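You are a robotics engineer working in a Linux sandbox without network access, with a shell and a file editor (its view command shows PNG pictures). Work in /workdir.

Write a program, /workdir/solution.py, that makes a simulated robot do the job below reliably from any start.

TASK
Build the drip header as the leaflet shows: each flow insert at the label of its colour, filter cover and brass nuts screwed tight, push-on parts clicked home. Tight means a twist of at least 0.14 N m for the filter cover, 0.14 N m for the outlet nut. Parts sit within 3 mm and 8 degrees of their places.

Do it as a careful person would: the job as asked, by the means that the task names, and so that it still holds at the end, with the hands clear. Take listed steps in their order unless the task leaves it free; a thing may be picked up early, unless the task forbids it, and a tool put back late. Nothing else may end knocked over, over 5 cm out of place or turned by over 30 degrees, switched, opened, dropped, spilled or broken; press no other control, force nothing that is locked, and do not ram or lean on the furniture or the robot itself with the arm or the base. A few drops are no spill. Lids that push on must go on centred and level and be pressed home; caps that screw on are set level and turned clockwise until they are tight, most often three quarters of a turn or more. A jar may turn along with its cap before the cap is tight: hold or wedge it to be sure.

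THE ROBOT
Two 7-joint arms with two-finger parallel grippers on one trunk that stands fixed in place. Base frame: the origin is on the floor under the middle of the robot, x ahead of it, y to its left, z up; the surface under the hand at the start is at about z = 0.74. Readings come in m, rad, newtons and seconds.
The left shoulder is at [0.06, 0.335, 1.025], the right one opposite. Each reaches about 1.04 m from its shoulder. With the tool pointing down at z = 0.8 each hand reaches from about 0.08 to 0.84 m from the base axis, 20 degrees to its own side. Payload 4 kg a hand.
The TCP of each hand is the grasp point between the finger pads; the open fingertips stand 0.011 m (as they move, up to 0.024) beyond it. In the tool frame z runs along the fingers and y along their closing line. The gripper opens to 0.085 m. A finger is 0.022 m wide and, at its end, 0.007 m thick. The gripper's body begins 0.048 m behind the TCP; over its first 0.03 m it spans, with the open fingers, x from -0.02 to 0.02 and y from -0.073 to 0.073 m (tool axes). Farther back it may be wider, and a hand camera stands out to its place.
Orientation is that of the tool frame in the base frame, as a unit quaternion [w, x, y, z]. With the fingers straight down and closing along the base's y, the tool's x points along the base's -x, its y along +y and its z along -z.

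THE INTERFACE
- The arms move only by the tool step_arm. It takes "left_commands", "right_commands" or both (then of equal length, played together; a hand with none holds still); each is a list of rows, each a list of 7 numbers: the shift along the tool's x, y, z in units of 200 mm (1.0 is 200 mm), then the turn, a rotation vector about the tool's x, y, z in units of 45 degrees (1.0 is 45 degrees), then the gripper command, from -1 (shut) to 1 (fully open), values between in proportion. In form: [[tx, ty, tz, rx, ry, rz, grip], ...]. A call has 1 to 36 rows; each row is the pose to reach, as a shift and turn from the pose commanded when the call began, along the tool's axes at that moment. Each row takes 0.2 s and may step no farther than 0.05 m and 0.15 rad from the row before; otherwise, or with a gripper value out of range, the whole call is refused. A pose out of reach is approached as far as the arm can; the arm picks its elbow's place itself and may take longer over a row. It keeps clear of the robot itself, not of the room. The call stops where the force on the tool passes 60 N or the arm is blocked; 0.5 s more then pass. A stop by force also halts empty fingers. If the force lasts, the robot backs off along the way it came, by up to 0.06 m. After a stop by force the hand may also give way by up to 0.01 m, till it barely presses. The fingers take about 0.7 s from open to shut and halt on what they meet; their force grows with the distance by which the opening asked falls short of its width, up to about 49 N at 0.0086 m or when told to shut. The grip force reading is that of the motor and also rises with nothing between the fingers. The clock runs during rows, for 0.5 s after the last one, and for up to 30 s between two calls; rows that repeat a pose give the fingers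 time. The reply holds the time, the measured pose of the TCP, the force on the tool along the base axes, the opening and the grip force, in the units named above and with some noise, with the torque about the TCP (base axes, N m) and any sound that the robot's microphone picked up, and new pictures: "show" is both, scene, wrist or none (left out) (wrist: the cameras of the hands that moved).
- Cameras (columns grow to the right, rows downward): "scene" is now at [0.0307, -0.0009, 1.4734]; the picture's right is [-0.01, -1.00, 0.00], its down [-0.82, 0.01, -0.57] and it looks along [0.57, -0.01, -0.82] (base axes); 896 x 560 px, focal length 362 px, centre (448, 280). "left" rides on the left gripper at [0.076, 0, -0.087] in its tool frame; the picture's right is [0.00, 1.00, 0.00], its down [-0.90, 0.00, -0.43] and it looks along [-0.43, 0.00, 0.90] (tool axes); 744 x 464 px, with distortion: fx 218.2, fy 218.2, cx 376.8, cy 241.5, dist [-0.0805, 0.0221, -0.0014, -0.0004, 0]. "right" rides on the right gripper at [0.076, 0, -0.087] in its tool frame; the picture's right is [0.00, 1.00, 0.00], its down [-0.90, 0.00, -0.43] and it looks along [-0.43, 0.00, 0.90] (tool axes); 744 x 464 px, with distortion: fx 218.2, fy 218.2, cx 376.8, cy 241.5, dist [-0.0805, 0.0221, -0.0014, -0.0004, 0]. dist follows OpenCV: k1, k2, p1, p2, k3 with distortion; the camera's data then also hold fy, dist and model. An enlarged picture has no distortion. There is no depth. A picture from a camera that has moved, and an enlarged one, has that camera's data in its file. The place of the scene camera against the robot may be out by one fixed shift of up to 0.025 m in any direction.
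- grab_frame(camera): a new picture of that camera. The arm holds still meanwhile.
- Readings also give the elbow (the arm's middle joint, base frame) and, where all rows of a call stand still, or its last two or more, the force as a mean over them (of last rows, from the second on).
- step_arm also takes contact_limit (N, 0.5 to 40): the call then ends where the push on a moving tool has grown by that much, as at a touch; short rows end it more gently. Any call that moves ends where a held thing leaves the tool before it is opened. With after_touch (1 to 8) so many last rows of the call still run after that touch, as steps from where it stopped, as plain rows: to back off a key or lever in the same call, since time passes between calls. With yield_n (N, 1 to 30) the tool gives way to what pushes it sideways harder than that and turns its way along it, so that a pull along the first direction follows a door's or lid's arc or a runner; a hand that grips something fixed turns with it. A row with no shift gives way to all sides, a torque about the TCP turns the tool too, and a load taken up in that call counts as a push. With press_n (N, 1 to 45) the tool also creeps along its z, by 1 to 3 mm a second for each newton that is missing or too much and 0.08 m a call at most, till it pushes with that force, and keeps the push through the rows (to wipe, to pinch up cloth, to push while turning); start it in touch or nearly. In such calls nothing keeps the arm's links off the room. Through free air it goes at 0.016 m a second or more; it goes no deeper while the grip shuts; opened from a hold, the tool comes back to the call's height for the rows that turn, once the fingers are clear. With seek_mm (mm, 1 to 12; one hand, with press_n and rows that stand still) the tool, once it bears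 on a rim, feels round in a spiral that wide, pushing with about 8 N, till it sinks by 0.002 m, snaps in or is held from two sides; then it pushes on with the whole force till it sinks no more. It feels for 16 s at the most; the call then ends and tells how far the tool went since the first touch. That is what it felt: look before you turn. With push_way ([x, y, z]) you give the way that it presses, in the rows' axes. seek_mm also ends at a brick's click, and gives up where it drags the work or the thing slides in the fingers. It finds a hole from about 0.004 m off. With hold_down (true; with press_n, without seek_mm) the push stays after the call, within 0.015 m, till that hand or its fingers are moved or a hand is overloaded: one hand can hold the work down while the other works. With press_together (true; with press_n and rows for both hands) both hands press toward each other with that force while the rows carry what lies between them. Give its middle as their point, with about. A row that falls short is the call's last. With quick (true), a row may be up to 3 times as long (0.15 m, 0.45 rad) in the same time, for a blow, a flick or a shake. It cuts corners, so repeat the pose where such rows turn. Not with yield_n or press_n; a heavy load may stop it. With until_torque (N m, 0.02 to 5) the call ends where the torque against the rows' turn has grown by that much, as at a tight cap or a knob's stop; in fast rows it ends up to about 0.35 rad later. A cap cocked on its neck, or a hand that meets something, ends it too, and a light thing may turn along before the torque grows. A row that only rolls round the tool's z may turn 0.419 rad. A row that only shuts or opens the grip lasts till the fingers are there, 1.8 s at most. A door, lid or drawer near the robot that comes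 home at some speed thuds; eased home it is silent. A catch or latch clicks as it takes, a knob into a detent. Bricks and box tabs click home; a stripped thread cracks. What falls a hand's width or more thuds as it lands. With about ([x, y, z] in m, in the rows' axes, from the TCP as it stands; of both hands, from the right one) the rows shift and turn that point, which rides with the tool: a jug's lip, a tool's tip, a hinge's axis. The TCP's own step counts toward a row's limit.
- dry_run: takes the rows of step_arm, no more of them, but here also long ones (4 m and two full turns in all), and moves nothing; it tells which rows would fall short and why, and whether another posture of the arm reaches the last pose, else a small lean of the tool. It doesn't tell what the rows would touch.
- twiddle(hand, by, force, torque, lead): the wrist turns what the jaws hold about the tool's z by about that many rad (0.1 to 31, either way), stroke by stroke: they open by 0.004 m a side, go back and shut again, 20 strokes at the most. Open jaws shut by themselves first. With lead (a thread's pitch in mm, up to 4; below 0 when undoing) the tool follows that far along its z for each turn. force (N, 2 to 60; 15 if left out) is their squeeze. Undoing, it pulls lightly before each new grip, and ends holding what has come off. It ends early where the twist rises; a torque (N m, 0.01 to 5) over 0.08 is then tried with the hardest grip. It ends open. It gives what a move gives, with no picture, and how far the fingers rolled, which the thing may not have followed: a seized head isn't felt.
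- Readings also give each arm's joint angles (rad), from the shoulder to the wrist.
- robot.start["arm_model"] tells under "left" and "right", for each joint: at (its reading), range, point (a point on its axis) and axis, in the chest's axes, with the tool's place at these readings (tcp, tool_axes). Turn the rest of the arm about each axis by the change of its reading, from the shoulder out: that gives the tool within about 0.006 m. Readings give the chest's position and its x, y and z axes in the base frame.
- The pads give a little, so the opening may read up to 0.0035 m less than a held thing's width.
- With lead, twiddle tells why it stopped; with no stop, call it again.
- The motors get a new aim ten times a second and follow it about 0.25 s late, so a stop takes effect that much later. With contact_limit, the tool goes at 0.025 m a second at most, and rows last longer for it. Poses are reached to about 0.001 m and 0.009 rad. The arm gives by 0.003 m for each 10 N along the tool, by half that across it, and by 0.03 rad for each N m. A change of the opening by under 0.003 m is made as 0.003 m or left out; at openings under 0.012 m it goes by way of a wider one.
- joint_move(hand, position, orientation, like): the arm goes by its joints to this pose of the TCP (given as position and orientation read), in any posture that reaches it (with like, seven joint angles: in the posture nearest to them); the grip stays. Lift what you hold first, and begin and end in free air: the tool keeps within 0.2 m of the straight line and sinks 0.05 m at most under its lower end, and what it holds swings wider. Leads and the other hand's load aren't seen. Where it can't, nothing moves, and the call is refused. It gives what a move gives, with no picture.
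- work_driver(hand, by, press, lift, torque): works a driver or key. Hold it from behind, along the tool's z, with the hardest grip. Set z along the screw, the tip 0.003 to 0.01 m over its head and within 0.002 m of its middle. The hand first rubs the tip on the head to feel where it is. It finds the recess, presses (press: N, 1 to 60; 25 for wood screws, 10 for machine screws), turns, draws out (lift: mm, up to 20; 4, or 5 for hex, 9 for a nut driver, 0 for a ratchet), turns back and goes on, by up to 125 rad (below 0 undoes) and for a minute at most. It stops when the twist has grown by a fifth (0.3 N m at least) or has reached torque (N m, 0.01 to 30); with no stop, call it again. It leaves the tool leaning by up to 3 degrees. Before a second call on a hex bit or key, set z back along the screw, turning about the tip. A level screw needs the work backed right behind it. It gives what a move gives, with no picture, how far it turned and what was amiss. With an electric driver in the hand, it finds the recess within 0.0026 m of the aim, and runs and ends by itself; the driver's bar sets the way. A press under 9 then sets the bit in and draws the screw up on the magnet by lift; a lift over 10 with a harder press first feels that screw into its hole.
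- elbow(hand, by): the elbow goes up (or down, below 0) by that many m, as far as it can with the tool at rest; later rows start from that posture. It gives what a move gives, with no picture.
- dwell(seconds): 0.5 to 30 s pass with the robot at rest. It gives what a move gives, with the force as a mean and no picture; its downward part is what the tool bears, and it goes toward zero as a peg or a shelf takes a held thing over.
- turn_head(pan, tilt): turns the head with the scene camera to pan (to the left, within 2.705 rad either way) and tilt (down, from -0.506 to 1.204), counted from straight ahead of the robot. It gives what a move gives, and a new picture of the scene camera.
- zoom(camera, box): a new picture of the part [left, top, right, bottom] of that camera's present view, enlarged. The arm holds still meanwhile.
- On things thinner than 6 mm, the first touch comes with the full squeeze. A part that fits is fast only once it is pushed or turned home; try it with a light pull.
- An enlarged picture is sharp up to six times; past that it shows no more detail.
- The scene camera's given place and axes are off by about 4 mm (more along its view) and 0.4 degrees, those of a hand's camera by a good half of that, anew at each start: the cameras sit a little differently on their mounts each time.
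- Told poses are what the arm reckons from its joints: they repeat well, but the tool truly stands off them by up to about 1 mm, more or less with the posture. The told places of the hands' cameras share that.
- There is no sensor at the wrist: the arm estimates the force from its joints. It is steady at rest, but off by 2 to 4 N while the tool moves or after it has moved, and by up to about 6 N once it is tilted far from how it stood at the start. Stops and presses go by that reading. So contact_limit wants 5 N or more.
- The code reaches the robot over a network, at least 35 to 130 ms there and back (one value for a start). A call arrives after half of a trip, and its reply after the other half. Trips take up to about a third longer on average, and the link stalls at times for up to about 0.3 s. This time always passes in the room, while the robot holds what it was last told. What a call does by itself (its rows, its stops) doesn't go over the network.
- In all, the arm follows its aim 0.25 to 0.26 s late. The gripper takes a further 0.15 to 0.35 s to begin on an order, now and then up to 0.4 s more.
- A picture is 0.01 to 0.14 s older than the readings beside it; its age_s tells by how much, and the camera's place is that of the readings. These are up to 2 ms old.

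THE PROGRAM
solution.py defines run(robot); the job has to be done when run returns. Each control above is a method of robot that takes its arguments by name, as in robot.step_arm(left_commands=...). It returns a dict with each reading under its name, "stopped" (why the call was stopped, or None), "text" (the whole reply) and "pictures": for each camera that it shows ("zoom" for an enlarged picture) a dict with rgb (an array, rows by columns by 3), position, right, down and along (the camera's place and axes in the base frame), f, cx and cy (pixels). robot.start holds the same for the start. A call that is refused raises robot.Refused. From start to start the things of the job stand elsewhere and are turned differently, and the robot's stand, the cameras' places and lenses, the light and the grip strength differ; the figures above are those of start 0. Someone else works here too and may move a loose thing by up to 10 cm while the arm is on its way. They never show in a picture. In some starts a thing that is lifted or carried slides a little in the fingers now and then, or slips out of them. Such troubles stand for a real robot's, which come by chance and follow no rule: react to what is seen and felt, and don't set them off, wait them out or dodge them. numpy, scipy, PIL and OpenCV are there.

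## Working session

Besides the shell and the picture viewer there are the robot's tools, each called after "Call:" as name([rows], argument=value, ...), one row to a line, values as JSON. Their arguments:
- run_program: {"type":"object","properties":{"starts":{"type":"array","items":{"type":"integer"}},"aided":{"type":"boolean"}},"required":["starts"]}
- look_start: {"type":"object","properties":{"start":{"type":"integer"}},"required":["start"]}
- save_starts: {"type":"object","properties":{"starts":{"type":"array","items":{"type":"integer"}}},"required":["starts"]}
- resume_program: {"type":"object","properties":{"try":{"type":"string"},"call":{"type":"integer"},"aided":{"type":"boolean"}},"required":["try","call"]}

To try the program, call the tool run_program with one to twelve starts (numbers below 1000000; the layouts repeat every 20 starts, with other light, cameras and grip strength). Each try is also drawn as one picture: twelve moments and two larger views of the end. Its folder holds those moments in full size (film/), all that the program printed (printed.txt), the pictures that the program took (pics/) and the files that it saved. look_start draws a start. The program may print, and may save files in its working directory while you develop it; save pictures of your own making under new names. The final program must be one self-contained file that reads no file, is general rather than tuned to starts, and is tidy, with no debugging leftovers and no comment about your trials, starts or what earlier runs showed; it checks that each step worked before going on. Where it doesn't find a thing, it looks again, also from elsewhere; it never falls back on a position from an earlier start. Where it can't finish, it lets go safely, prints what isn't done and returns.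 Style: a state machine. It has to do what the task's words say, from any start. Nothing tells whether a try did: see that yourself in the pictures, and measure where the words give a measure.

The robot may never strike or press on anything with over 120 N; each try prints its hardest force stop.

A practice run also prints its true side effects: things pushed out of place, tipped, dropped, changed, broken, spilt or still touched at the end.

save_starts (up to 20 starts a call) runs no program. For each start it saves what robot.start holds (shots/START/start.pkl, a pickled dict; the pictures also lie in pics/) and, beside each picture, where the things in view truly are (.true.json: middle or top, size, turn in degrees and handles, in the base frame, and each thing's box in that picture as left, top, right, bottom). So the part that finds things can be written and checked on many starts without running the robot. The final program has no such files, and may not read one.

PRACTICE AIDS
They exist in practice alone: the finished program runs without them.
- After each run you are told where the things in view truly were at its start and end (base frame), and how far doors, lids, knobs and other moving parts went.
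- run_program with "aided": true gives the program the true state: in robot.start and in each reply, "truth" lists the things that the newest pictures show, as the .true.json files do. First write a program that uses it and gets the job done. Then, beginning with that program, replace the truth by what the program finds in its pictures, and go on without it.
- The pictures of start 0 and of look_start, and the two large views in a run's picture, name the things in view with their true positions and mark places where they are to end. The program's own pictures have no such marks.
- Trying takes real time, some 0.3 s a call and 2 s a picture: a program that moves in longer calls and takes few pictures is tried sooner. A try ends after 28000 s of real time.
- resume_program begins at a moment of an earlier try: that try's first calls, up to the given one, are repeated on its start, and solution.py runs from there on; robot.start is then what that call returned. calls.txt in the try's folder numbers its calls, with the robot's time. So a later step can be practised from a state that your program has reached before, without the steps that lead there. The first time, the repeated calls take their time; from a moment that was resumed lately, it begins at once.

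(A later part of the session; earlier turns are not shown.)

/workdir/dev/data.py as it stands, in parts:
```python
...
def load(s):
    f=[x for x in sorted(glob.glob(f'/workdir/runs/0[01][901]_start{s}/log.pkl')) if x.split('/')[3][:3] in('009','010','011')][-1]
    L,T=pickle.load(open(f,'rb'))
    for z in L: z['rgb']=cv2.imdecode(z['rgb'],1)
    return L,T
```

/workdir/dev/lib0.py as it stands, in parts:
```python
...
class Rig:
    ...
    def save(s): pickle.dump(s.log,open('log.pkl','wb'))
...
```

```bash
cd /workdir; ls; ls dev src runs; cat src/a_geom.py src/c_arm.py
```

```text
dev
pics
runs
shots
solution.py
src
start0
dev:
__pycache__
core0.py
data.py
g4.py
geo1.py
geo2.py
geo3.py
gl.py
he_left_0.5.npy
he_left_0.npy
he_right_0.5.npy
he_right_0.npy
lib0.py
m0.png
m1.png
mont.py
s.png
s1.png
s2.png
sheet.py
sock.pkl
t2.py
tt.py

runs:
002_start0
003_start0
004_start0
005_start0
006_start0
007_start0
008_start0
009_start0
009_start12
010_start1
010_start14
010_start16
010_start17
010_start18
010_start19
010_start2
010_start4
010_start5
010_start7
010_start8
010_start9

src:
a_geom.py
c_arm.py
import itertools
import math
from dataclasses import dataclass, field, replace

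import cv2
import numpy as np
from scipy.ndimage import map_coordinates
from scipy.spatial.transform import Rotation

MM = 0.001
TABLE_Z = 0.74
UP = np.array([0.0, 0.0, 1.0])
HANDS = ("left", "right")


# ---------------------------------------------------------------- geometry

def unit(v):
    return v / np.maximum(np.linalg.norm(v, axis=-1, keepdims=True), 1e-12)


def heading(degrees):
    """The level unit vector that points this many degrees left of straight ahead."""
    a = np.radians(degrees)
    return np.stack([np.cos(a), np.sin(a), np.zeros_like(a)], axis=-1)


def bearing(v):
    return np.degrees(np.arctan2(v[..., 1], v[..., 0]))


def wrap(degrees):
    return (degrees + 180.0) % 360.0 - 180.0


def turn(rotation_vector):
    return Rotation.from_rotvec(rotation_vector).as_matrix()


def tool_axes(yaw, tilt):
    """The tool's axes (columns) with the closing line level.

    At yaw 0 the hand camera is on the robot's side; a positive tilt raises the camera's side.
    """
    yaw, tilt = np.broadcast_arrays(np.asarray(yaw, float), np.radians(tilt))
    ahead, c, s = heading(yaw), np.cos(tilt)[..., None], np.sin(tilt)[..., None]
    return np.stack([-c * ahead + s * UP, heading(yaw + 90.0), -s * ahead - c * UP], axis=-1)


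def across(axis):
    """Two unit vectors square to the axis and to each other."""
    first = unit(np.cross(axis, UP if abs(axis[2]) < 0.9 else [1.0, 0.0, 0.0]))
    return first, np.cross(axis, first)


def ring(axis, count):
    """Unit vectors evenly round the axis."""
    first, second = across(axis)
    angles = np.arange(count)[:, None] * 2.0 * np.pi / count
    return np.cos(angles) * first + np.sin(angles) * second


def box_points(low, high, spacing):
    """Points on the faces of a box."""
    ticks = [np.linspace(a, b, int(np.ceil((b - a) / spacing)) + 1) for a, b in zip(low, high)]
    grid = np.stack(np.meshgrid(*ticks), axis=-1).reshape(-1, 3)
    return grid[np.any(np.isclose(grid, low) | np.isclose(grid, high), axis=1)]


@dataclass(frozen=True, eq=False)
class Pose:
    """A pose of the TCP; yaw and tilt are in degrees."""
    p: np.ndarray
    yaw: float
    tilt: float

    @property
    def axes(self):
        return tool_axes(self.yaw, self.tilt)

    def shifted(self, by):
        return Pose(self.p + by, self.yaw, self.tilt)

    def raised(self, by):
        return self.shifted(by * UP)

    def to_base(self, points):
        return self.p + points @ self.axes.T


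class Trouble(Exception):
    """A step did not go as planned."""
# ---------------------------------------------------------------- the gripper's shape

FULL_OPENING = 0.085
PAD_HALF_WIDTH = 0.011
PAD_LENGTH = 0.0375
CAMERA_PLACE = np.array([0.076, 0.0, -0.087])
HAND_BOXES = MM * np.array([
    [(-20, -42, -100), (20, 42, -46)],       # palm
    [(-38, -38, -260), (38, 38, -97)],       # wrist
    [(62, -17, -116), (90, 17, -80)],        # camera
    [(85, -17, -110), (100, 17, -88)],
    [(-56, -20, -116), (-32, 20, -78)],      # block opposite the camera
    [(35, -52, -162), (82, 52, -136)]])      # housing above the camera


def fingertip(opening):
    """How far beyond the TCP the fingertips stand; they swing on links of 57 mm."""
    swing = opening / 2.0 / 0.05715 - 0.094
    return 0.05715 * math.sqrt(1.0 - swing * swing) - 0.0324


def finger_boxes(opening):
    """Boxes round the pads, fingers and links, in the tool frame."""
    shapes = [(11, 0, 7, -38, 0), (11, 5, 14, -40, -6), (15, 2, 18, -48, -33),
              (15, 2, 33, -60, -41), (19, -2, 40, -80, -58), (20, -8, 46, -104, -78)]
    boxes = []
    for half, inner, outer, back, front in MM * np.array(shapes):
        z0, z1 = fingertip(opening) + back, fingertip(opening) + front
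        y0, y1 = opening / 2.0 + inner, min(opening / 2.0 + outer, 0.076)
        boxes += [[(-half, y0, z0), (half, y1, z1)], [(-half, -y1, z0), (half, -y0, z1)]]
    return np.array(boxes)


def hand_points(opening):
    """Points on the whole hand, in the tool frame; densest at the fingertips."""
    fingers = finger_boxes(opening)
    return np.vstack([box_points(*box, 0.0056) for box in fingers[:4]]
                     + [box_points(*box, 0.011) for box in fingers[4:]]
                     + [box_points(*box, 0.02) for box in HAND_BOXES])


# ---------------------------------------------------------------- one arm

class Arm:
    """Moves one arm and knows which poses suit it."""

    def __init__(self, link, name):
        self.link, self.name = link, name
        self.side = 1.0 if name == "left" else -1.0
        model = link.robot.start["arm_model"][name]
        joints = np.array(model["point"])
        self.shoulder = joints[1] + link.robot.start["chest position"]
        self.upper = np.linalg.norm(joints[3] - joints[1])
        self.fore = np.linalg.norm(joints[5] - joints[3])
        self.hand = np.linalg.norm(model["tcp"] - joints[5])
        self.grip = self.width
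        self.camera_shift = np.zeros(3)
        self.aim = self.measured()

    def reading(self, what):
        return self.link.last[f"{self.name}_{what}"]

    @property
    def width(self):
        return self.reading("gripper_width")

    def measured(self):
        w, x, y, z = self.reading("orientation")
        return np.array(self.reading("position")), Rotation.from_quat([x, y, z, w]).as_matrix()

    @property
    def pose(self):
        p, axes = self.measured()
        yaw = bearing(axes[:, 1]) - 90.0
        return Pose(p, yaw, math.degrees(math.atan2(axes[2, 0], -axes[2, 2])))

    def strain(self, p, axes):
        """How near the poses are to the arm's limits with the elbow up: under 1 suits it well."""
        z = axes[..., 2]
        wrist = p - self.hand * z
        reach = np.linalg.norm(wrist - self.shoulder, axis=-1)
        out = unit(wrist - self.shoulder)
        hinge = unit(np.cross(UP, out))
        along = (self.upper ** 2 - self.fore ** 2 + reach ** 2) / (2.0 * reach)
        rise = np.sqrt(np.maximum(self.upper ** 2 - along ** 2, 0.0))
        forearm = unit((reach - along)[..., None] * out - rise[..., None] * np.cross(out, hinge))
        bend_axis = unit(np.cross(forearm, z))

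        def angle(a, b):
            return np.degrees(np.arccos(np.clip(np.sum(a * b, axis=-1), -1.0, 1.0)))

        bend = angle(forearm, z)
        return np.max([
            1.0 + (reach - (self.upper + self.fore - 0.012)) / 0.06,
            1.0 + (0.33 - reach) / 0.15,
            1.0 + (bend - 102.0) / 60.0,
            1.0 + (28.0 - bend) / 60.0,
            1.0 + (angle(bend_axis, hinge) - 80.0) / 100.0,
            1.0 + (40.0 - angle(bend_axis, axes[..., 1])) / 120.0,
            1.0 + (0.25 - wrist[..., 0]) / 0.25,
            1.0 + (np.abs(wrist[..., 1]) - 0.58) / 0.25], axis=0)

    def suits(self, *poses, limit=1.0):
        return all(self.strain(pose.p, pose.axes) <= limit for pose in poses)

    def _polar(self, pose):
        """Distance and bearing from the shoulder, height, yaw against that bearing, tilt."""
        offset = pose.p - self.shoulder
        return np.array([np.hypot(*offset[:2]), bearing(offset), pose.p[2],
                         (pose.yaw - bearing(offset)) % 360.0, pose.tilt])

    def _from_polar(self, polar):
        radius, angle, z, spin, tilt = polar
        p = self.shoulder + radius * heading(angle)
        return Pose(np.array([p[0], p[1], z]), angle + spin, tilt)

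    def sweep(self, start, end):
        """Row-sized steps round the shoulder, which never wind the wrist past its stop."""
        a, b = self._polar(start), self._polar(end)
        d = b - a
        length = np.linalg.norm([d[0], max(a[0], b[0]) * math.radians(d[1]), d[2]])
        count = int(max(length / 0.04, math.hypot(d[1] + d[3], d[4]) / 7.5)) + 1
        return [self._from_polar(a + d * k / count) for k in range(1, count + 1)]

    def drawn_in(self, pose, radius):
        """The pose with the tool upright, at this distance from the shoulder."""
        polar = self._polar(pose)
        return self._from_polar([radius, polar[1], polar[2], np.clip(polar[3], 45.0, 315.0), 0.0])

    def line(self, end, step=0.04):
        """Row-sized steps on the straight line to a pose nearby."""
        start = self.pose
        d, spin, lean = end.p - start.p, wrap(end.yaw - start.yaw), end.tilt - start.tilt
        count = int(max(np.linalg.norm(d) / step, math.hypot(spin, lean) / 7.0)) + 1
        return [Pose(start.p + d * f, start.yaw + spin * f, start.tilt + lean * f)
                for f in np.arange(1, count + 1) / count]

    def _send(self, poses, **options):
        p, axes = self.aim
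        grip = float(np.clip(2.0 * self.grip / FULL_OPENING - 1.0, -1.0, 1.0))
        rows = [[*(axes.T @ (pose.p - p) / 0.2),
                 *(Rotation.from_matrix(axes.T @ pose.axes).as_rotvec() / (np.pi / 4)), grip]
                for pose in poses]
        reply = self.link.call("step_arm", **{f"{self.name}_commands": rows}, **options)
        if reply["stopped"] or "out of reach" in reply["text"] or "press_n" in options:
            self.aim = self.measured()
        else:
            self.aim = (poses[-1].p, poses[-1].axes)
        return reply

    def follow(self, poses, **options):
        """Goes through the poses; raises Trouble where the arm does not get to the last."""
        for first in range(0, len(poses), 22):
            reply = self._send(poses[first:first + 22], **options)
            if reply["stopped"]:
                raise Trouble(f"the {self.name} arm was stopped: {reply['stopped']}")
            if "out of reach" in reply["text"]:
                raise Trouble(f"the {self.name} arm did not reach its pose")

    def settle(self, pose, step=0.04, within=0.3 * MM):
        """Goes straight to the pose and takes out what error is left."""
        self.follow(self.line(pose, step) + [pose] * 2)
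        for _ in range(3):
            p, axes = self.measured()
            askew = Rotation.from_matrix(axes.T @ pose.axes).magnitude()
            if np.linalg.norm(p - pose.p) < within and askew < 0.006:
                break
            self.aim = (p, axes)
            self.follow(self.line(pose) + [pose])

    def still(self, count=1, **options):
        """Rows that keep the pose, for the fingers or for a press."""
        grip = float(np.clip(2.0 * self.grip / FULL_OPENING - 1.0, -1.0, 1.0))
        reply = self.link.call("step_arm", **{f"{self.name}_commands": [[0.0] * 6 + [grip]] * count},
                               **options)
        if reply["stopped"] or "press_n" in options:
            self.aim = self.measured()
        return reply

        self.grip = opening
        self.still()

    def feel_down(self, distance, limit=6.0):
        """Lowers the tool until it touches; tells whether it did."""
        p, axes = self.aim
        grip = float(np.clip(2.0 * self.grip / FULL_OPENING - 1.0, -1.0, 1.0))
        count = min(int(distance / 0.003) + 1, 36)
        rows = [[*(-axes[2] * distance * k / count / 0.2), 0.0, 0.0, 0.0, grip]
                for k in range(1, count + 1)]
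        reply = self.link.call("step_arm", **{f"{self.name}_commands": rows}, contact_limit=limit)
        self.aim = self.measured() if reply["stopped"] else (p - distance * UP, axes)
        return bool(reply["stopped"])

    def press_down(self, force, rows=8, **options):
        return self.still(rows, press_n=force, push_way=list(-self.aim[1][2]), **options)

    @property
    def rest_pose(self):
        return Pose(np.array([0.34, 0.50 * self.side, 1.02]), 110.0 * self.side, 0.0)

    def unwind(self):
        """Goes by the joints to the rest pose, with the elbow up and the wrist in mid range."""
        x, y, z, w = Rotation.from_matrix(self.rest_pose.axes).as_quat()
        self.link.call("joint_move", hand=self.name, position=list(self.rest_pose.p),
                       orientation=[w, x, y, z], like=[-0.5, 0.1, 0.0, 1.6, 0.0, 1.4, 1.7])
        self.aim = self.measured()


class Link:
    """The robot's controls, with the latest readings and the sounds heard."""

    def __init__(self, robot):
        self.robot, self.last, self.sounds = robot, robot.start, []

    def call(self, control, **arguments):
        try:
            reply = getattr(self.robot, control)(**arguments)
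        except self.robot.Refused as refusal:
            raise Trouble(f"{control} was refused: {refusal}") from refusal
        if "left_position" in reply:
            self.last = reply
        if reply.get("heard"):
            self.sounds.append(str(reply["heard"]))
        return reply
```

```bash
cd /workdir; cat solution.py; cat dev/core0.py dev/data.py dev/sheet.py dev/gl.py
```

```text
import sys; sys.path.insert(0,'/workdir/dev')
from core0 import *
import pickle,time
np.set_printoptions(precision=4,suppress=True,linewidth=200)
LOG=[]
def zoom(a,P,k,tag):
    p,R=a.measured()
    c=R.T@(np.array(P)-p)-CAMERA_PLACE
    x=c[1];y=c@[-0.902,0,-0.431];z=c@[-0.431,0,0.902]
    u=np.clip(376.8+218.2*x/z,372/k,744-372/k);v=np.clip(241.5+218.2*y/z,232/k,464-232/k)
    r=a.link.call('zoom',camera=a.name,box=[int(u-372/k),int(v-232/k),int(u+372/k),int(v+232/k)])
    z=dict(r['pictures']['zoom']); z.update(hand=a.name,tcp=p,R=R,tag=tag,w=a.width,q=a.reading('joint angles'),elbow=a.reading('elbow'),P=P); z['rgb']=cv2.imencode('.png',z['rgb'])[1]; LOG.append(z)
def travel(a,goal):
    s=a.pose; z=max(s.p[2],goal.p[2],0.9)
    s1=s.raised(z-s.p[2]);g1=goal.raised(z-goal.p[2])
    for via in([],[a.drawn_in(s1,.52),a.drawn_in(g1,.52)]):
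        W=[s,s1,*via,g1,goal];P=[]
        for i in range(len(W)-1): P+=a.sweep(W[i],W[i+1])
        if a.suits(*P,limit=1.12): break
    a.follow(P+[goal]*2)
def view(a,P,D,beta,psi,tilts):
    az=bearing(P-a.shoulder)
    for t in tilts:
        R=tool_axes(az+psi,t);b=math.radians(beta)
        g=Pose(P-R@(CAMERA_PLACE+D*np.array([-math.sin(b),0,math.cos(b)])),az+psi,t)
        if a.suits(g,g.raised(max(0,0.9-g.p[2]))) and g.p[2]>0.835: return g
def run(robot):
    L=Link(robot);A={h:Arm(L,h) for h in HANDS};rng=np.random.default_rng(int(robot.start['left_position'][0]*1e4))
    T=robot.start['truth'];t0=time.time()
    for a in A.values(): a.unwind(); print(a.reading('joint angles'),a.reading('elbow'),L.last['t'])
    r=L.call('turn_head',pan=0.0,tilt=1.0);c=r['pictures']['scene'];z=dict(c);z.update(hand='scene',tag='full');z['rgb']=cv2.imencode('.png',z['rgb'])[1];LOG.append(z)
    k=c['f']/362
    for u in(-1,0):
        for v in(-1,0):
            w,h=int(272*k),int(170*k);x,y=448+u*w,int(280+0*k)+v*h
            r=L.call('zoom',camera='scene',box=[x,y,x+w,y+h]);z=dict(r['pictures']['zoom']);z.update(hand='scene',tag='tile');z['rgb']=cv2.imencode('.png',z['rgb'])[1];LOG.append(z)
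    O={0:(.625,-.065),4:(.675,-.115),5:(.625,.035),6:(.675,-.065),8:(.675,-.015),12:(.725,-.115),16:(.675,-.065),17:(.675,-.065)}
    for h,a in A.items():
        try:
            for psi,t,D in[(60,0,.19),(120,10,.19),(180,25,.19),(240,10,.19),(300,0,.19),(55,-25,.2),(305,-25,.2),(180,40,.27)]:
                P=np.array([0.62,0.04*a.side,0.752]);g=view(a,P,D,15,psi,[t,t+10,t+20])
                if g: travel(a,g);zoom(a,P,1.8,'board')
            for tt in T:
                P=np.array(tt['centre'])
                if P[1]*a.side<0.03*a.side: continue
                for i in range(20):
                    g=view(a,P,0.21,rng.uniform(10,25),rng.uniform(50,310),[0,15,30])
                    if g: travel(a,g);zoom(a,P,3,tt['name']);break
            g=Pose(np.array([0.36,0.33*a.side,0.95]),90*a.side,0);travel(a,g)
            for w in(0.085,0.04):
                a.set_grip(w);zoom(a,g.p+[0,0,-0.0],2.6,'fingers')
            a.set_grip(0.085)
            travel(a,a.rest_pose)
        except Trouble as e: print(e,L.last['text']); a.unwind()
    pickle.dump((LOG,T),open('log.pkl','wb'));print(len(LOG),time.time()-t0)
for f in('a_geom','c_arm'): exec(compile(open(f'/workdir/src/{f}.py').read(),f'/workdir/src/{f}.py','exec'))
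import pickle,glob,cv2,numpy as np,sys,re
sys.path.insert(0,'/workdir/dev')
from sheet import sheet
from PIL import Image
np.set_printoptions(precision=4,suppress=True,linewidth=200)
def load(s):
    f=[x for x in sorted(glob.glob(f'/workdir/runs/0[01][901]_start{s}/log.pkl')) if x.split('/')[3][:3] in('009','010','011')][-1]
    L,T=pickle.load(open(f,'rb'))
    for z in L: z['rgb']=cv2.imdecode(z['rgb'],1)
    return L,T
import sys,pickle,numpy as np,cv2
from PIL import Image
def sheet(ims,out,cols=3,w=600,labels=None):
    o=[]
    for i,im in enumerate(ims):
        im=cv2.resize(im,(w,int(w*0.625)),interpolation=cv2.INTER_AREA)
        cv2.putText(im,str(labels[i] if labels else i),(4,18),0,0.6,(255,255,0),2); o.append(im)
    while len(o)%cols:o.append(np.zeros_like(o[0]))
    Image.fromarray(np.vstack([np.hstack(o[i:i+cols]) for i in range(0,len(o),cols)])).save(out)
if __name__=='__main__':
    L=pickle.load(open(sys.argv[1]+'/log.pkl','rb'))
    idx=eval(sys.argv[2]) if len(sys.argv)>2 else range(len(L))
    cols=int(sys.argv[3]) if len(sys.argv)>3 else 3
    w=int(sys.argv[4]) if len(sys.argv)>4 else 500
    sheet([L[i]['rgb'] for i in idx],'/workdir/dev/s.png',cols,w,[f"{i} {L[i]['tag']}" for i in idx])
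import pickle,numpy as np,cv2,sys
from scipy.optimize import least_squares,minimize
from scipy.spatial.transform import Rotation as Ro
from scipy.ndimage import map_coordinates,gaussian_filter
from PIL import Image
sys.path.insert(0,'/workdir/dev')
from sheet import sheet
np.set_printoptions(precision=4,suppress=True,linewidth=200)
L=pickle.load(open('/workdir/runs/005_start0/log.pkl','rb'))
HE={h:np.load(f'/workdir/dev/he_{h}_0.5.npy') for h in('left','right')}
def fix(c,x):
    M=np.array([c['right'],c['down'],c['along']]).T
    c['o']=c['position']+c['R']@x[:3]; c['M']=c['R']@Ro.from_rotvec(x[3:6]).as_matrix()@c['R'].T@M
for c in L:
    if c['hand']!='scene': fix(c,HE[c['hand']])
    else: c['o']=c['position'];c['M']=np.array([c['right'],c['down'],c['along']]).T
def proj(c,P):
    q=(np.asarray(P)-c['o'])@c['M']; return q[...,:2]/q[...,2:]*c['f']+[c['cx']-0.5,c['cy']-0.5]
def circ(P,r,n=48,a=(0,0,1)):
    a=np.array(a,float);u=np.cross(a,[1,0.01,0.02]);u/=np.linalg.norm(u);v=np.cross(a,u)
    t=np.arange(n)*2*np.pi/n; return np.array(P)+r*(np.cos(t)[:,None]*u+np.sin(t)[:,None]*v)
def draw(im,uv,col=(0,255,255),k=1):
    for p in uv: cv2.circle(im,(int((p[0]+.5)*k*16),int((p[1]+.5)*k*16)),12,col,-1,cv2.LINE_AA,4)
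```

View /workdir/start0/pics/000_scene.png

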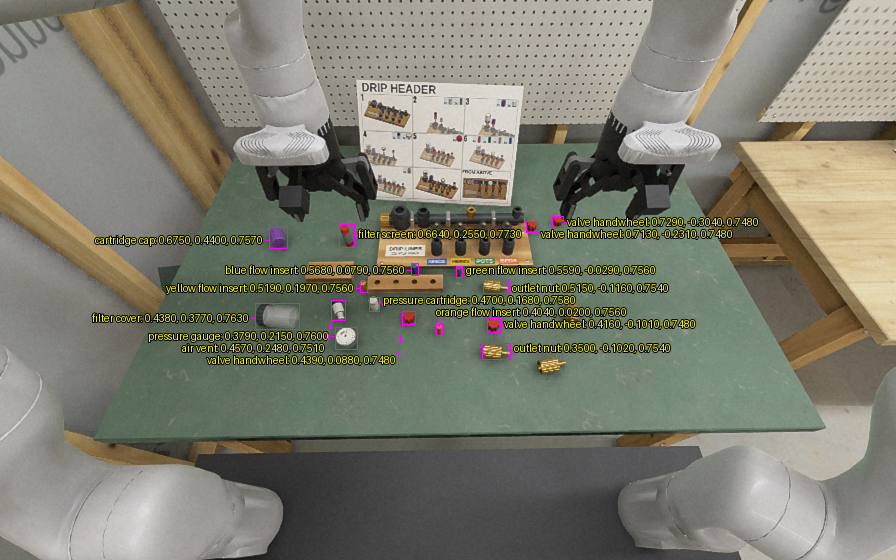

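```bash
cd /workdir; cat dev/lib0.py; python -c "
import sys; sys.path.insert(0,'dev')
from data import *
L,T=load(4)
for i,z in enumerate(L): print(i,z['hand'],z['tag'],z['rgb'].shape,round(z['f']))
for t in T: print(t)
t=[z['rgb'] for z in L if z['tag']=='tile']
Image.fromarray(np.vstack([np.hstack([t[0],t[2]]),np.hstack([t[1],t[3]])])).save('dev/s.png')
"
```

```text
import numpy as np, pickle, os, time, sys
from scipy.spatial.transform import Rotation as Ro
np.set_printoptions(precision=4,suppress=True,linewidth=200)
def ori(yaw,tilt=0):
    # tilt>0: the tool leans so that camera side goes up
    return Ro.from_euler('z',yaw,degrees=True).as_matrix()@np.diag([-1,1,-1.])@Ro.from_euler('y',tilt,degrees=True).as_matrix()
def reach(h,p,R):
    S=np.array([0.06,0.335 if h=='left' else -0.335,1.025]); W=np.array(p)-0.3095*R[:,2]; d=np.linalg.norm(W-S)
    if d>0.728 or d<0.26: return False
    u=(W-S)/d; a=(0.4208**2-0.3143**2+d*d)/(2*d); b=np.sqrt(0.4208**2-a*a); up=np.array([0,0,1.])-u*u[2]; up/=np.linalg.norm(up)
    E=S+a*u+b*up; f=(W-E)/0.3143
    return np.degrees(np.arccos(f@R[:,2]))<112
class Rig:
    def __init__(s,robot):
        s.robot=robot; s.r=robot.start; s.g={h:min(1,robot.start[h+'_gripper_width']/0.085*2-1) for h in('left','right')}; s.log=[]; s.yt={}
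        for h in('left','right'):
            p,R=s.pose(h); y=R[:,1]; yaw=np.degrees(np.arctan2(-y[0],y[1]))
            if h=='left' and yaw<-45: yaw+=360
            if h=='right' and yaw>45: yaw-=360
            M=ori(yaw).T@R; s.yt[h]=np.array([yaw,np.degrees(np.arctan2(M[0,2],M[2,2]))])
    def pose(s,h):
        q=s.r[h+'_orientation']
        return np.array(s.r[h+'_position']),Ro.from_quat([*q[1:],q[0]]).as_matrix()
    def show(s,h,tag=''):
        r=s.r
        print(tag,h,'t',r['t'],'p',r[h+'_position'],'F',r[h+'_force'],'T',r[h+'_torque'],'w',r[h+'_gripper_width'],r[h+'_grip_force'],(r['stopped'] or '')[:60],{k:v for k,v in r.items() if not k.startswith(('left_','right_','chest','head','left j','right j','stopped')) and k not in('text','t','pictures','stopped','truth','arm_model')})
    def go(s,h,p,yaw=None,tilt=None,w=None,step=0.045,hold=0,v=False,**kw):
        p0,R0=s.pose(h); y=R0[:,1]; yw=np.degrees(np.arctan2(-y[0],y[1])); yw+=360*np.round((s.yt[h][0]-yw)/360); M=ori(yw).T@R0; y0=np.array([yw,np.degrees(np.arctan2(M[0,2],M[2,2]))]); yl=s.yt[h]
        y1=np.array([yl[0] if yaw is None else yaw,yl[1] if tilt is None else tilt],float)
        if w is not None: s.g[h]=float(np.clip(w/0.085*2-1,-1,1))
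        p=np.array(p,float)
        n=int(max(np.linalg.norm(p-p0)/step,np.radians(np.linalg.norm(y1-y0))/0.13))+1
        P=[(p0+(p-p0)*i/n,ori(*(y0+(y1-y0)*i/n))) for i in range(1,n+1)]+[(p,ori(*y1))]*hold
        while P:
            p0,R0=s.pose(h)
            rows=[[*(R0.T@(a-p0)/0.2),*(Ro.from_matrix(R0.T@B).as_rotvec()/(np.pi/4)),s.g[h]] for a,B in P[:20]] if len(P)>36 or np.abs(y1-y0).max()>150 else [[*(R0.T@(a-p0)/0.2),*(Ro.from_matrix(R0.T@B).as_rotvec()/(np.pi/4)),s.g[h]] for a,B in P]
            P=P[len(rows):]
            s.r=s.robot.step_arm(**{h+'_commands':rows},**kw)
            if s.r['stopped'] or 'out of reach' in s.r['text']: break
        s.yt[h]=y1
        p1,R1=s.pose(h)
        if v or s.r['stopped'] or np.linalg.norm(p1-p)>0.005: s.show(h,'go err %s'%((p1-p)*1000))
        return s.r
    def fine(s,h,p,yaw=None,tilt=None,**kw):
        s.go(h,p,yaw,tilt,**kw)
        for i in range(2):
            if np.linalg.norm(s.pose(h)[0]-p)<0.0003: break
            s.go(h,p)
    def rows(s,h,rows,**kw):
        s.r=s.robot.step_arm(**{h+'_commands':rows},**kw); s.show(h,'rows'); return s.r
    def grip(s,h,w):
        s.g[h]=float(np.clip(w/0.085*2-1,-1,1))
        s.r=s.robot.step_arm(**{h+'_commands':[[0,0,0,0,0,0,s.g[h]]]}); s.show(h,'grip')
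    def zoom(s,h,P,k,tag=''):
        p,R=s.pose(h)
        c=R.T@(np.array(P)-p)-[0.076,0,-0.087]
        x=c[1];y=c@[-0.902,0,-0.431];z=c@[-0.431,0,0.902]
        u=np.clip(376.8+218.2*x/z,372/k,744-372/k);v=np.clip(241.5+218.2*y/z,232/k,464-232/k)
        r=s.robot.zoom(camera=h,box=[int(u-372/k),int(v-232/k),int(u+372/k),int(v+232/k)])
        z=dict(r['pictures']['zoom']); z.update(hand=h,tcp=p,R=R,tag=tag,w=s.r[h+'_gripper_width'],q=s.r[h+'_joint angles'])
        s.log.append(z); return z
    def szoom(s,P,k,tag=''):
        c=s.robot.start['pictures'].get('scene') or s.__dict__.get('sc')
        if c is None: c=s.sc=s.robot.grab_frame(camera='scene')['pictures']['scene']
        d=np.array(P)-c['position'];z=d@c['along'];u=c['cx']+c['f']*(d@c['right'])/z;v=c['cy']+c['f']*(d@c['down'])/z
        r=s.robot.zoom(camera='scene',box=[int(u-448/k),int(v-280/k),int(u+448/k),int(v+280/k)])
        z=dict(r['pictures']['zoom']); z.update(hand='scene',tag=tag); s.log.append(z); return z
    def look(s,h,P,d,yaw,tilt,k,tag='',off=0):
        # camera looks at P from distance d, P 'off' degrees above the picture's middle
        R=ori(yaw,tilt); a=np.radians(25.5-off)
        ray=R@[-np.sin(a),0,np.cos(a)]
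        p=np.array(P)-ray*d-R@[0.076,0,-0.087]
        if not reach(h,p,R): print('skip',tag,yaw,tilt); return
        s.go(h,p,yaw,tilt,hold=2); return s.zoom(h,P,k,tag)
    def save(s): pickle.dump(s.log,open('log.pkl','wb'))
def tip(w):
    s=np.sin(np.radians(-5.4))+w/2/0.05715
    return 0.011+0.05715*(np.sqrt(1-s*s)-0.7595)
def lower(g,h,d,lim=8,step=0.004,**kw):
    p,R=g.pose(h); n=int(np.ceil(abs(d)/step)); v=R.T@[0,0,-d]/0.2
    return g.rows(h,[[*(v*i/n),0,0,0,g.g[h]] for i in range(1,n+1)],contact_limit=lim,**kw)
def press(g,h,N,n=8,**kw):
    p,R=g.pose(h)
    return g.rows(h,[[0,0,0,0,0,0,g.g[h]]]*n,press_n=N,push_way=list(R.T@[0,0,-1.]),**kw)
def pick(g,h,xy,top,dia,depth,yaw,wo=None):
    z=top-depth+tip(dia)
    g.go(h,[*xy,0.90],yaw,0,w=wo or dia+0.016)
    g.fine(h,[*xy,z+0.03]); g.zoom(h,[*xy,top],3,'pre')
    g.fine(h,[*xy,z]); g.grip(h,0)
    g.go(h,[*xy,0.9],hold=2,v=True); g.zoom(h,[*xy,0.9-0.02],3,'held')
    return z-0.74
def standup(g,h,C,az,length,dia,s,t1,spot,yaw2,tau=90,zax=None):
    a=np.array([np.cos(np.radians(az)),np.sin(np.radians(az)),0])*np.sin(np.radians(tau))+[0,0,np.cos(np.radians(tau))]
    G=np.array(C)+a*(s-length/2)
    yaw=az if t1>0 else az+180
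    yaw+=360*np.round(((150 if h=='left' else -150)-yaw)/360)
    th=np.radians(abs(t1)); zg=tip(dia)-(G[2]-0.7425-0.011*np.sin(th))/np.cos(th); zg=max(zg,0.008)
    R=ori(yaw,t1); p=G-R[:,2]*zg
    g.go(h,p+[0,0,0.13],yaw,t1,w=dia+0.018,v=True); g.fine(h,p+[0,0,0.04]); g.zoom(h,G,3,'lying')
    g.fine(h,p); g.grip(h,0); g.go(h,p+[0,0,0.13])
    t2=t1-tau*np.sign(t1); R=ori(yaw2,t2); p=np.array([*spot,0.74+s])-R[:,2]*zg
    g.go(h,p+[0,0,0.12],yaw2,t2,v=True); g.fine(h,p+[0,0,0.008]); g.zoom(h,[*spot,0.76],3,'up')
    lower(g,h,0.014,5,0.002); print('z err',g.pose(h)[0][2]-p[2]); g.grip(h,dia+0.018)
    g.go(h,p-R[:,2]*0.03+[0,0,0.01]); g.zoom(h,[*spot,0.76],3,'stood'); g.go(h,p+[0,0,0.13])
0 scene full (560, 896, 3) 350
1 scene tile (560, 896, 3) 1194
2 scene tile (560, 896, 3) 1194
3 scene tile (560, 896, 3) 1194
4 scene tile (560, 896, 3) 1194
5 left board (462, 744, 3) 364
6 left board (462, 744, 3) 363
7 left board (462, 744, 3) 365
8 left board (462, 744, 3) 364
9 left board (462, 744, 3) 365
10 left board (462, 744, 3) 363
11 left orange flow insert (462, 744, 3) 628
12 left filter cover (462, 744, 3) 624
13 left pressure gauge (462, 744, 3) 621
14 left air vent (462, 744, 3) 628
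15 left fingers (462, 744, 3) 530
16 left fingers (462, 744, 3) 530
17 right board (462, 744, 3) 363
18 right board (462, 744, 3) 363
19 right board (462, 744, 3) 364
20 right board (462, 744, 3) 364
21 right board (462, 744, 3) 363
22 right board (462, 744, 3) 363
23 right filter screen (462, 744, 3) 632
24 right pressure cartridge (462, 744, 3) 621
25 right blue flow insert (462, 744, 3) 628
26 right yellow flow insert (462, 744, 3) 628
27 right green flow insert (462, 744, 3) 631
28 right cartridge cap (462, 744, 3) 623
29 right valve handwheel (462, 744, 3) 632
30 right valve handwheel (462, 744, 3) 628
31 right valve handwheel (462, 744, 3) 625
32 right valve handwheel (462, 744, 3) 628
33 right outlet nut (462, 744, 3) 632
34 right outlet nut (462, 744, 3) 628
35 right fingers (462, 744, 3) 531
36 right fingers (462, 744, 3) 531
{'name': 'filter screen', 'centre': [0.52, -0.067, 0.773], 'size': [0.022, 0.022, 0.066], 'yaw': 57.0, 'tilt': 0, 'foot_top_z': [0.74, 0.806]}
{'name': 'pressure cartridge', 'centre': [0.579, -0.189, 0.758], 'size': [0.018, 0.018, 0.036], 'yaw': 3.0, 'tilt': 0, 'foot_top_z': [0.74, 0.776]}
{'name': 'blue flow insert', 'centre': [0.563, -0.102, 0.756], 'size': [0.013, 0.013, 0.032], 'yaw': 33.0, 'tilt': 0, 'foot_top_z': [0.74, 0.772]}
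{'name': 'yellow flow insert', 'centre': [0.508, 0.024, 0.756], 'size': [0.013, 0.013, 0.032], 'yaw': 130.0, 'tilt': 0, 'foot_top_z': [0.74, 0.772]}
{'name': 'green flow insert', 'centre': [0.597, -0.071, 0.756], 'size': [0.013, 0.013, 0.032], 'yaw': -123.0, 'tilt': 0, 'foot_top_z': [0.74, 0.772]}
{'name': 'orange flow insert', 'centre': [0.634, 0.158, 0.746], 'size': [0.013, 0.013, 0.032], 'yaw': 3.0, 'tilt': 90, 'foot_top_z': [0.737, 0.755]}
{'name': 'filter cover', 'centre': [0.447, 0.23, 0.763], 'size': [0.049, 0.047, 0.073], 'yaw': 126.0, 'tilt': 90, 'foot_top_z': [0.74, 0.787]}
{'name': 'cartridge cap', 'centre': [0.461, -0.171, 0.757], 'size': [0.036, 0.034, 0.042], 'yaw': 20.0, 'tilt': 90, 'foot_top_z': [0.74, 0.774]}
{'name': 'pressure gauge', 'centre': [0.734, 0.232, 0.76], 'size': [0.042, 0.042, 0.041], 'yaw': -20.0, 'tilt': 0, 'foot_top_z': [0.74, 0.781]}
{'name': 'air vent', 'centre': [0.523, 0.212, 0.752], 'size': [0.026, 0.026, 0.045], 'yaw': 121.0, 'tilt': 85, 'foot_top_z': [0.734, 0.77]}
{'name': 'valve handwheel', 'centre': [0.533, -0.22, 0.748], 'size': [0.028, 0.026, 0.017], 'yaw': 80.0, 'tilt': 0, 'foot_top_z': [0.74, 0.757]}
{'name': 'valve handwheel', 'centre': [0.473, -0.295, 0.748], 'size': [0.028, 0.026, 0.017], 'yaw': 158.0, 'tilt': 0, 'foot_top_z': [0.74, 0.757]}
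{'name': 'valve handwheel', 'centre': [0.605, -0.117, 0.748], 'size': [0.028, 0.026, 0.017], 'yaw': 24.0, 'tilt': 0, 'foot_top_z': [0.74, 0.757]}
{'name': 'valve handwheel', 'centre': [0.418, -0.375, 0.748], 'size': [0.028, 0.026, 0.017], 'yaw': -34.0, 'tilt': 0, 'foot_top_z': [0.74, 0.757]}
{'name': 'outlet nut', 'centre': [0.58, -0.249, 0.754], 'size': [0.029, 0.028, 0.056], 'yaw': -180.0, 'tilt': 90, 'foot_top_z': [0.74, 0.768]}
{'name': 'outlet nut', 'centre': [0.697, -0.296, 0.754], 'size': [0.029, 0.028, 0.056], 'yaw': -133.0, 'tilt': 90, 'foot_top_z': [0.74, 0.768]}
```

View /workdir/dev/s.png

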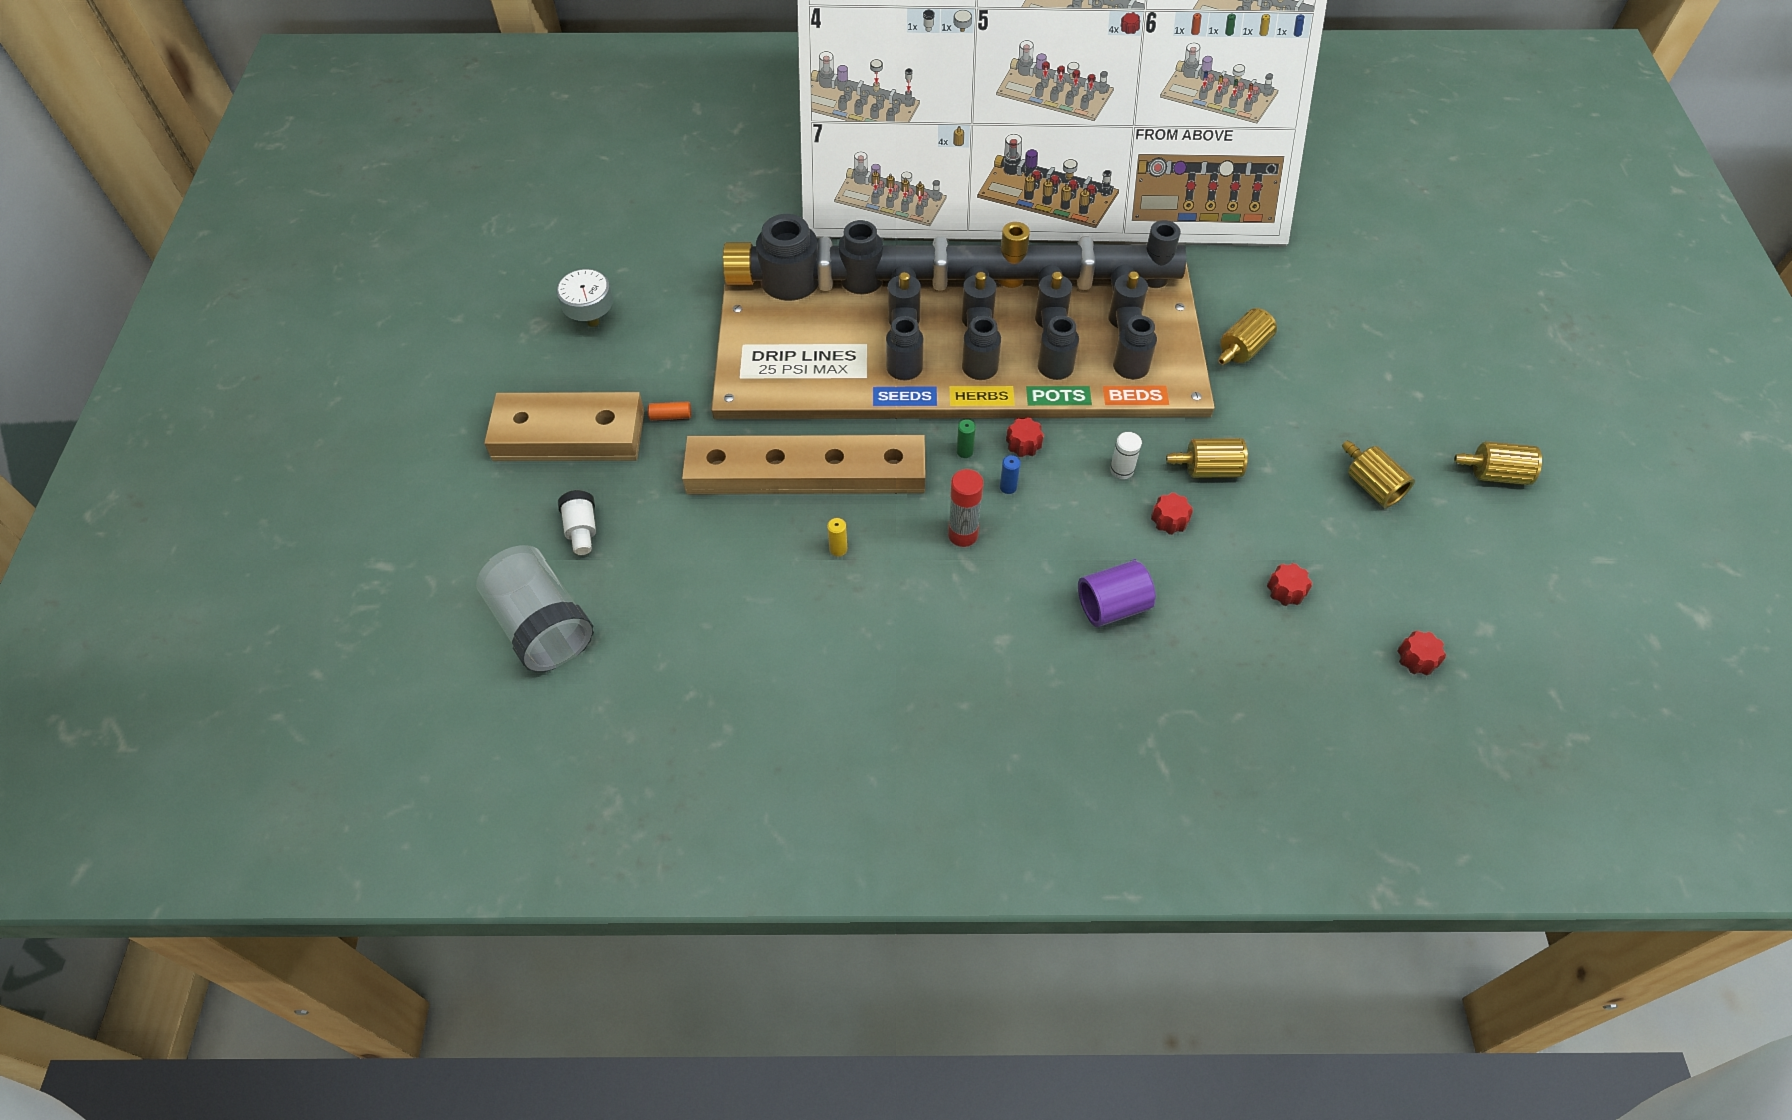

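```bash
cd /workdir; python -c "
import sys; sys.path.insert(0,'dev')
from data import *
ims=[];S=[0,1,2,5,7,8,9,12,14,16,17,18,19]
for s in S:
    L,T=load(s)
    t=[z['rgb'] for z in L if z['tag']=='tile']
    m=np.vstack([np.hstack([t[0],t[2]]),np.hstack([t[1],t[3]])])
    cv2.imwrite(f'dev/mos{s}.png',m[...,::-1])
    ims.append(m[130:900,200:1620])
o=[cv2.resize(i,(900,488),interpolation=cv2.INTER_AREA) for i in ims]
for s,i in zip(S,o): cv2.putText(i,str(s),(4,22),0,0.8,(255,255,0),2)
Image.fromarray(np.vstack([np.hstack(o[i:i+2]) for i in (0,2,4)])).save('dev/s1.png')
Image.fromarray(np.vstack([np.hstack(o[i:i+2]) for i in (7,9,11)])).save('dev/s2.png')
"
```

```text
(no output)
```

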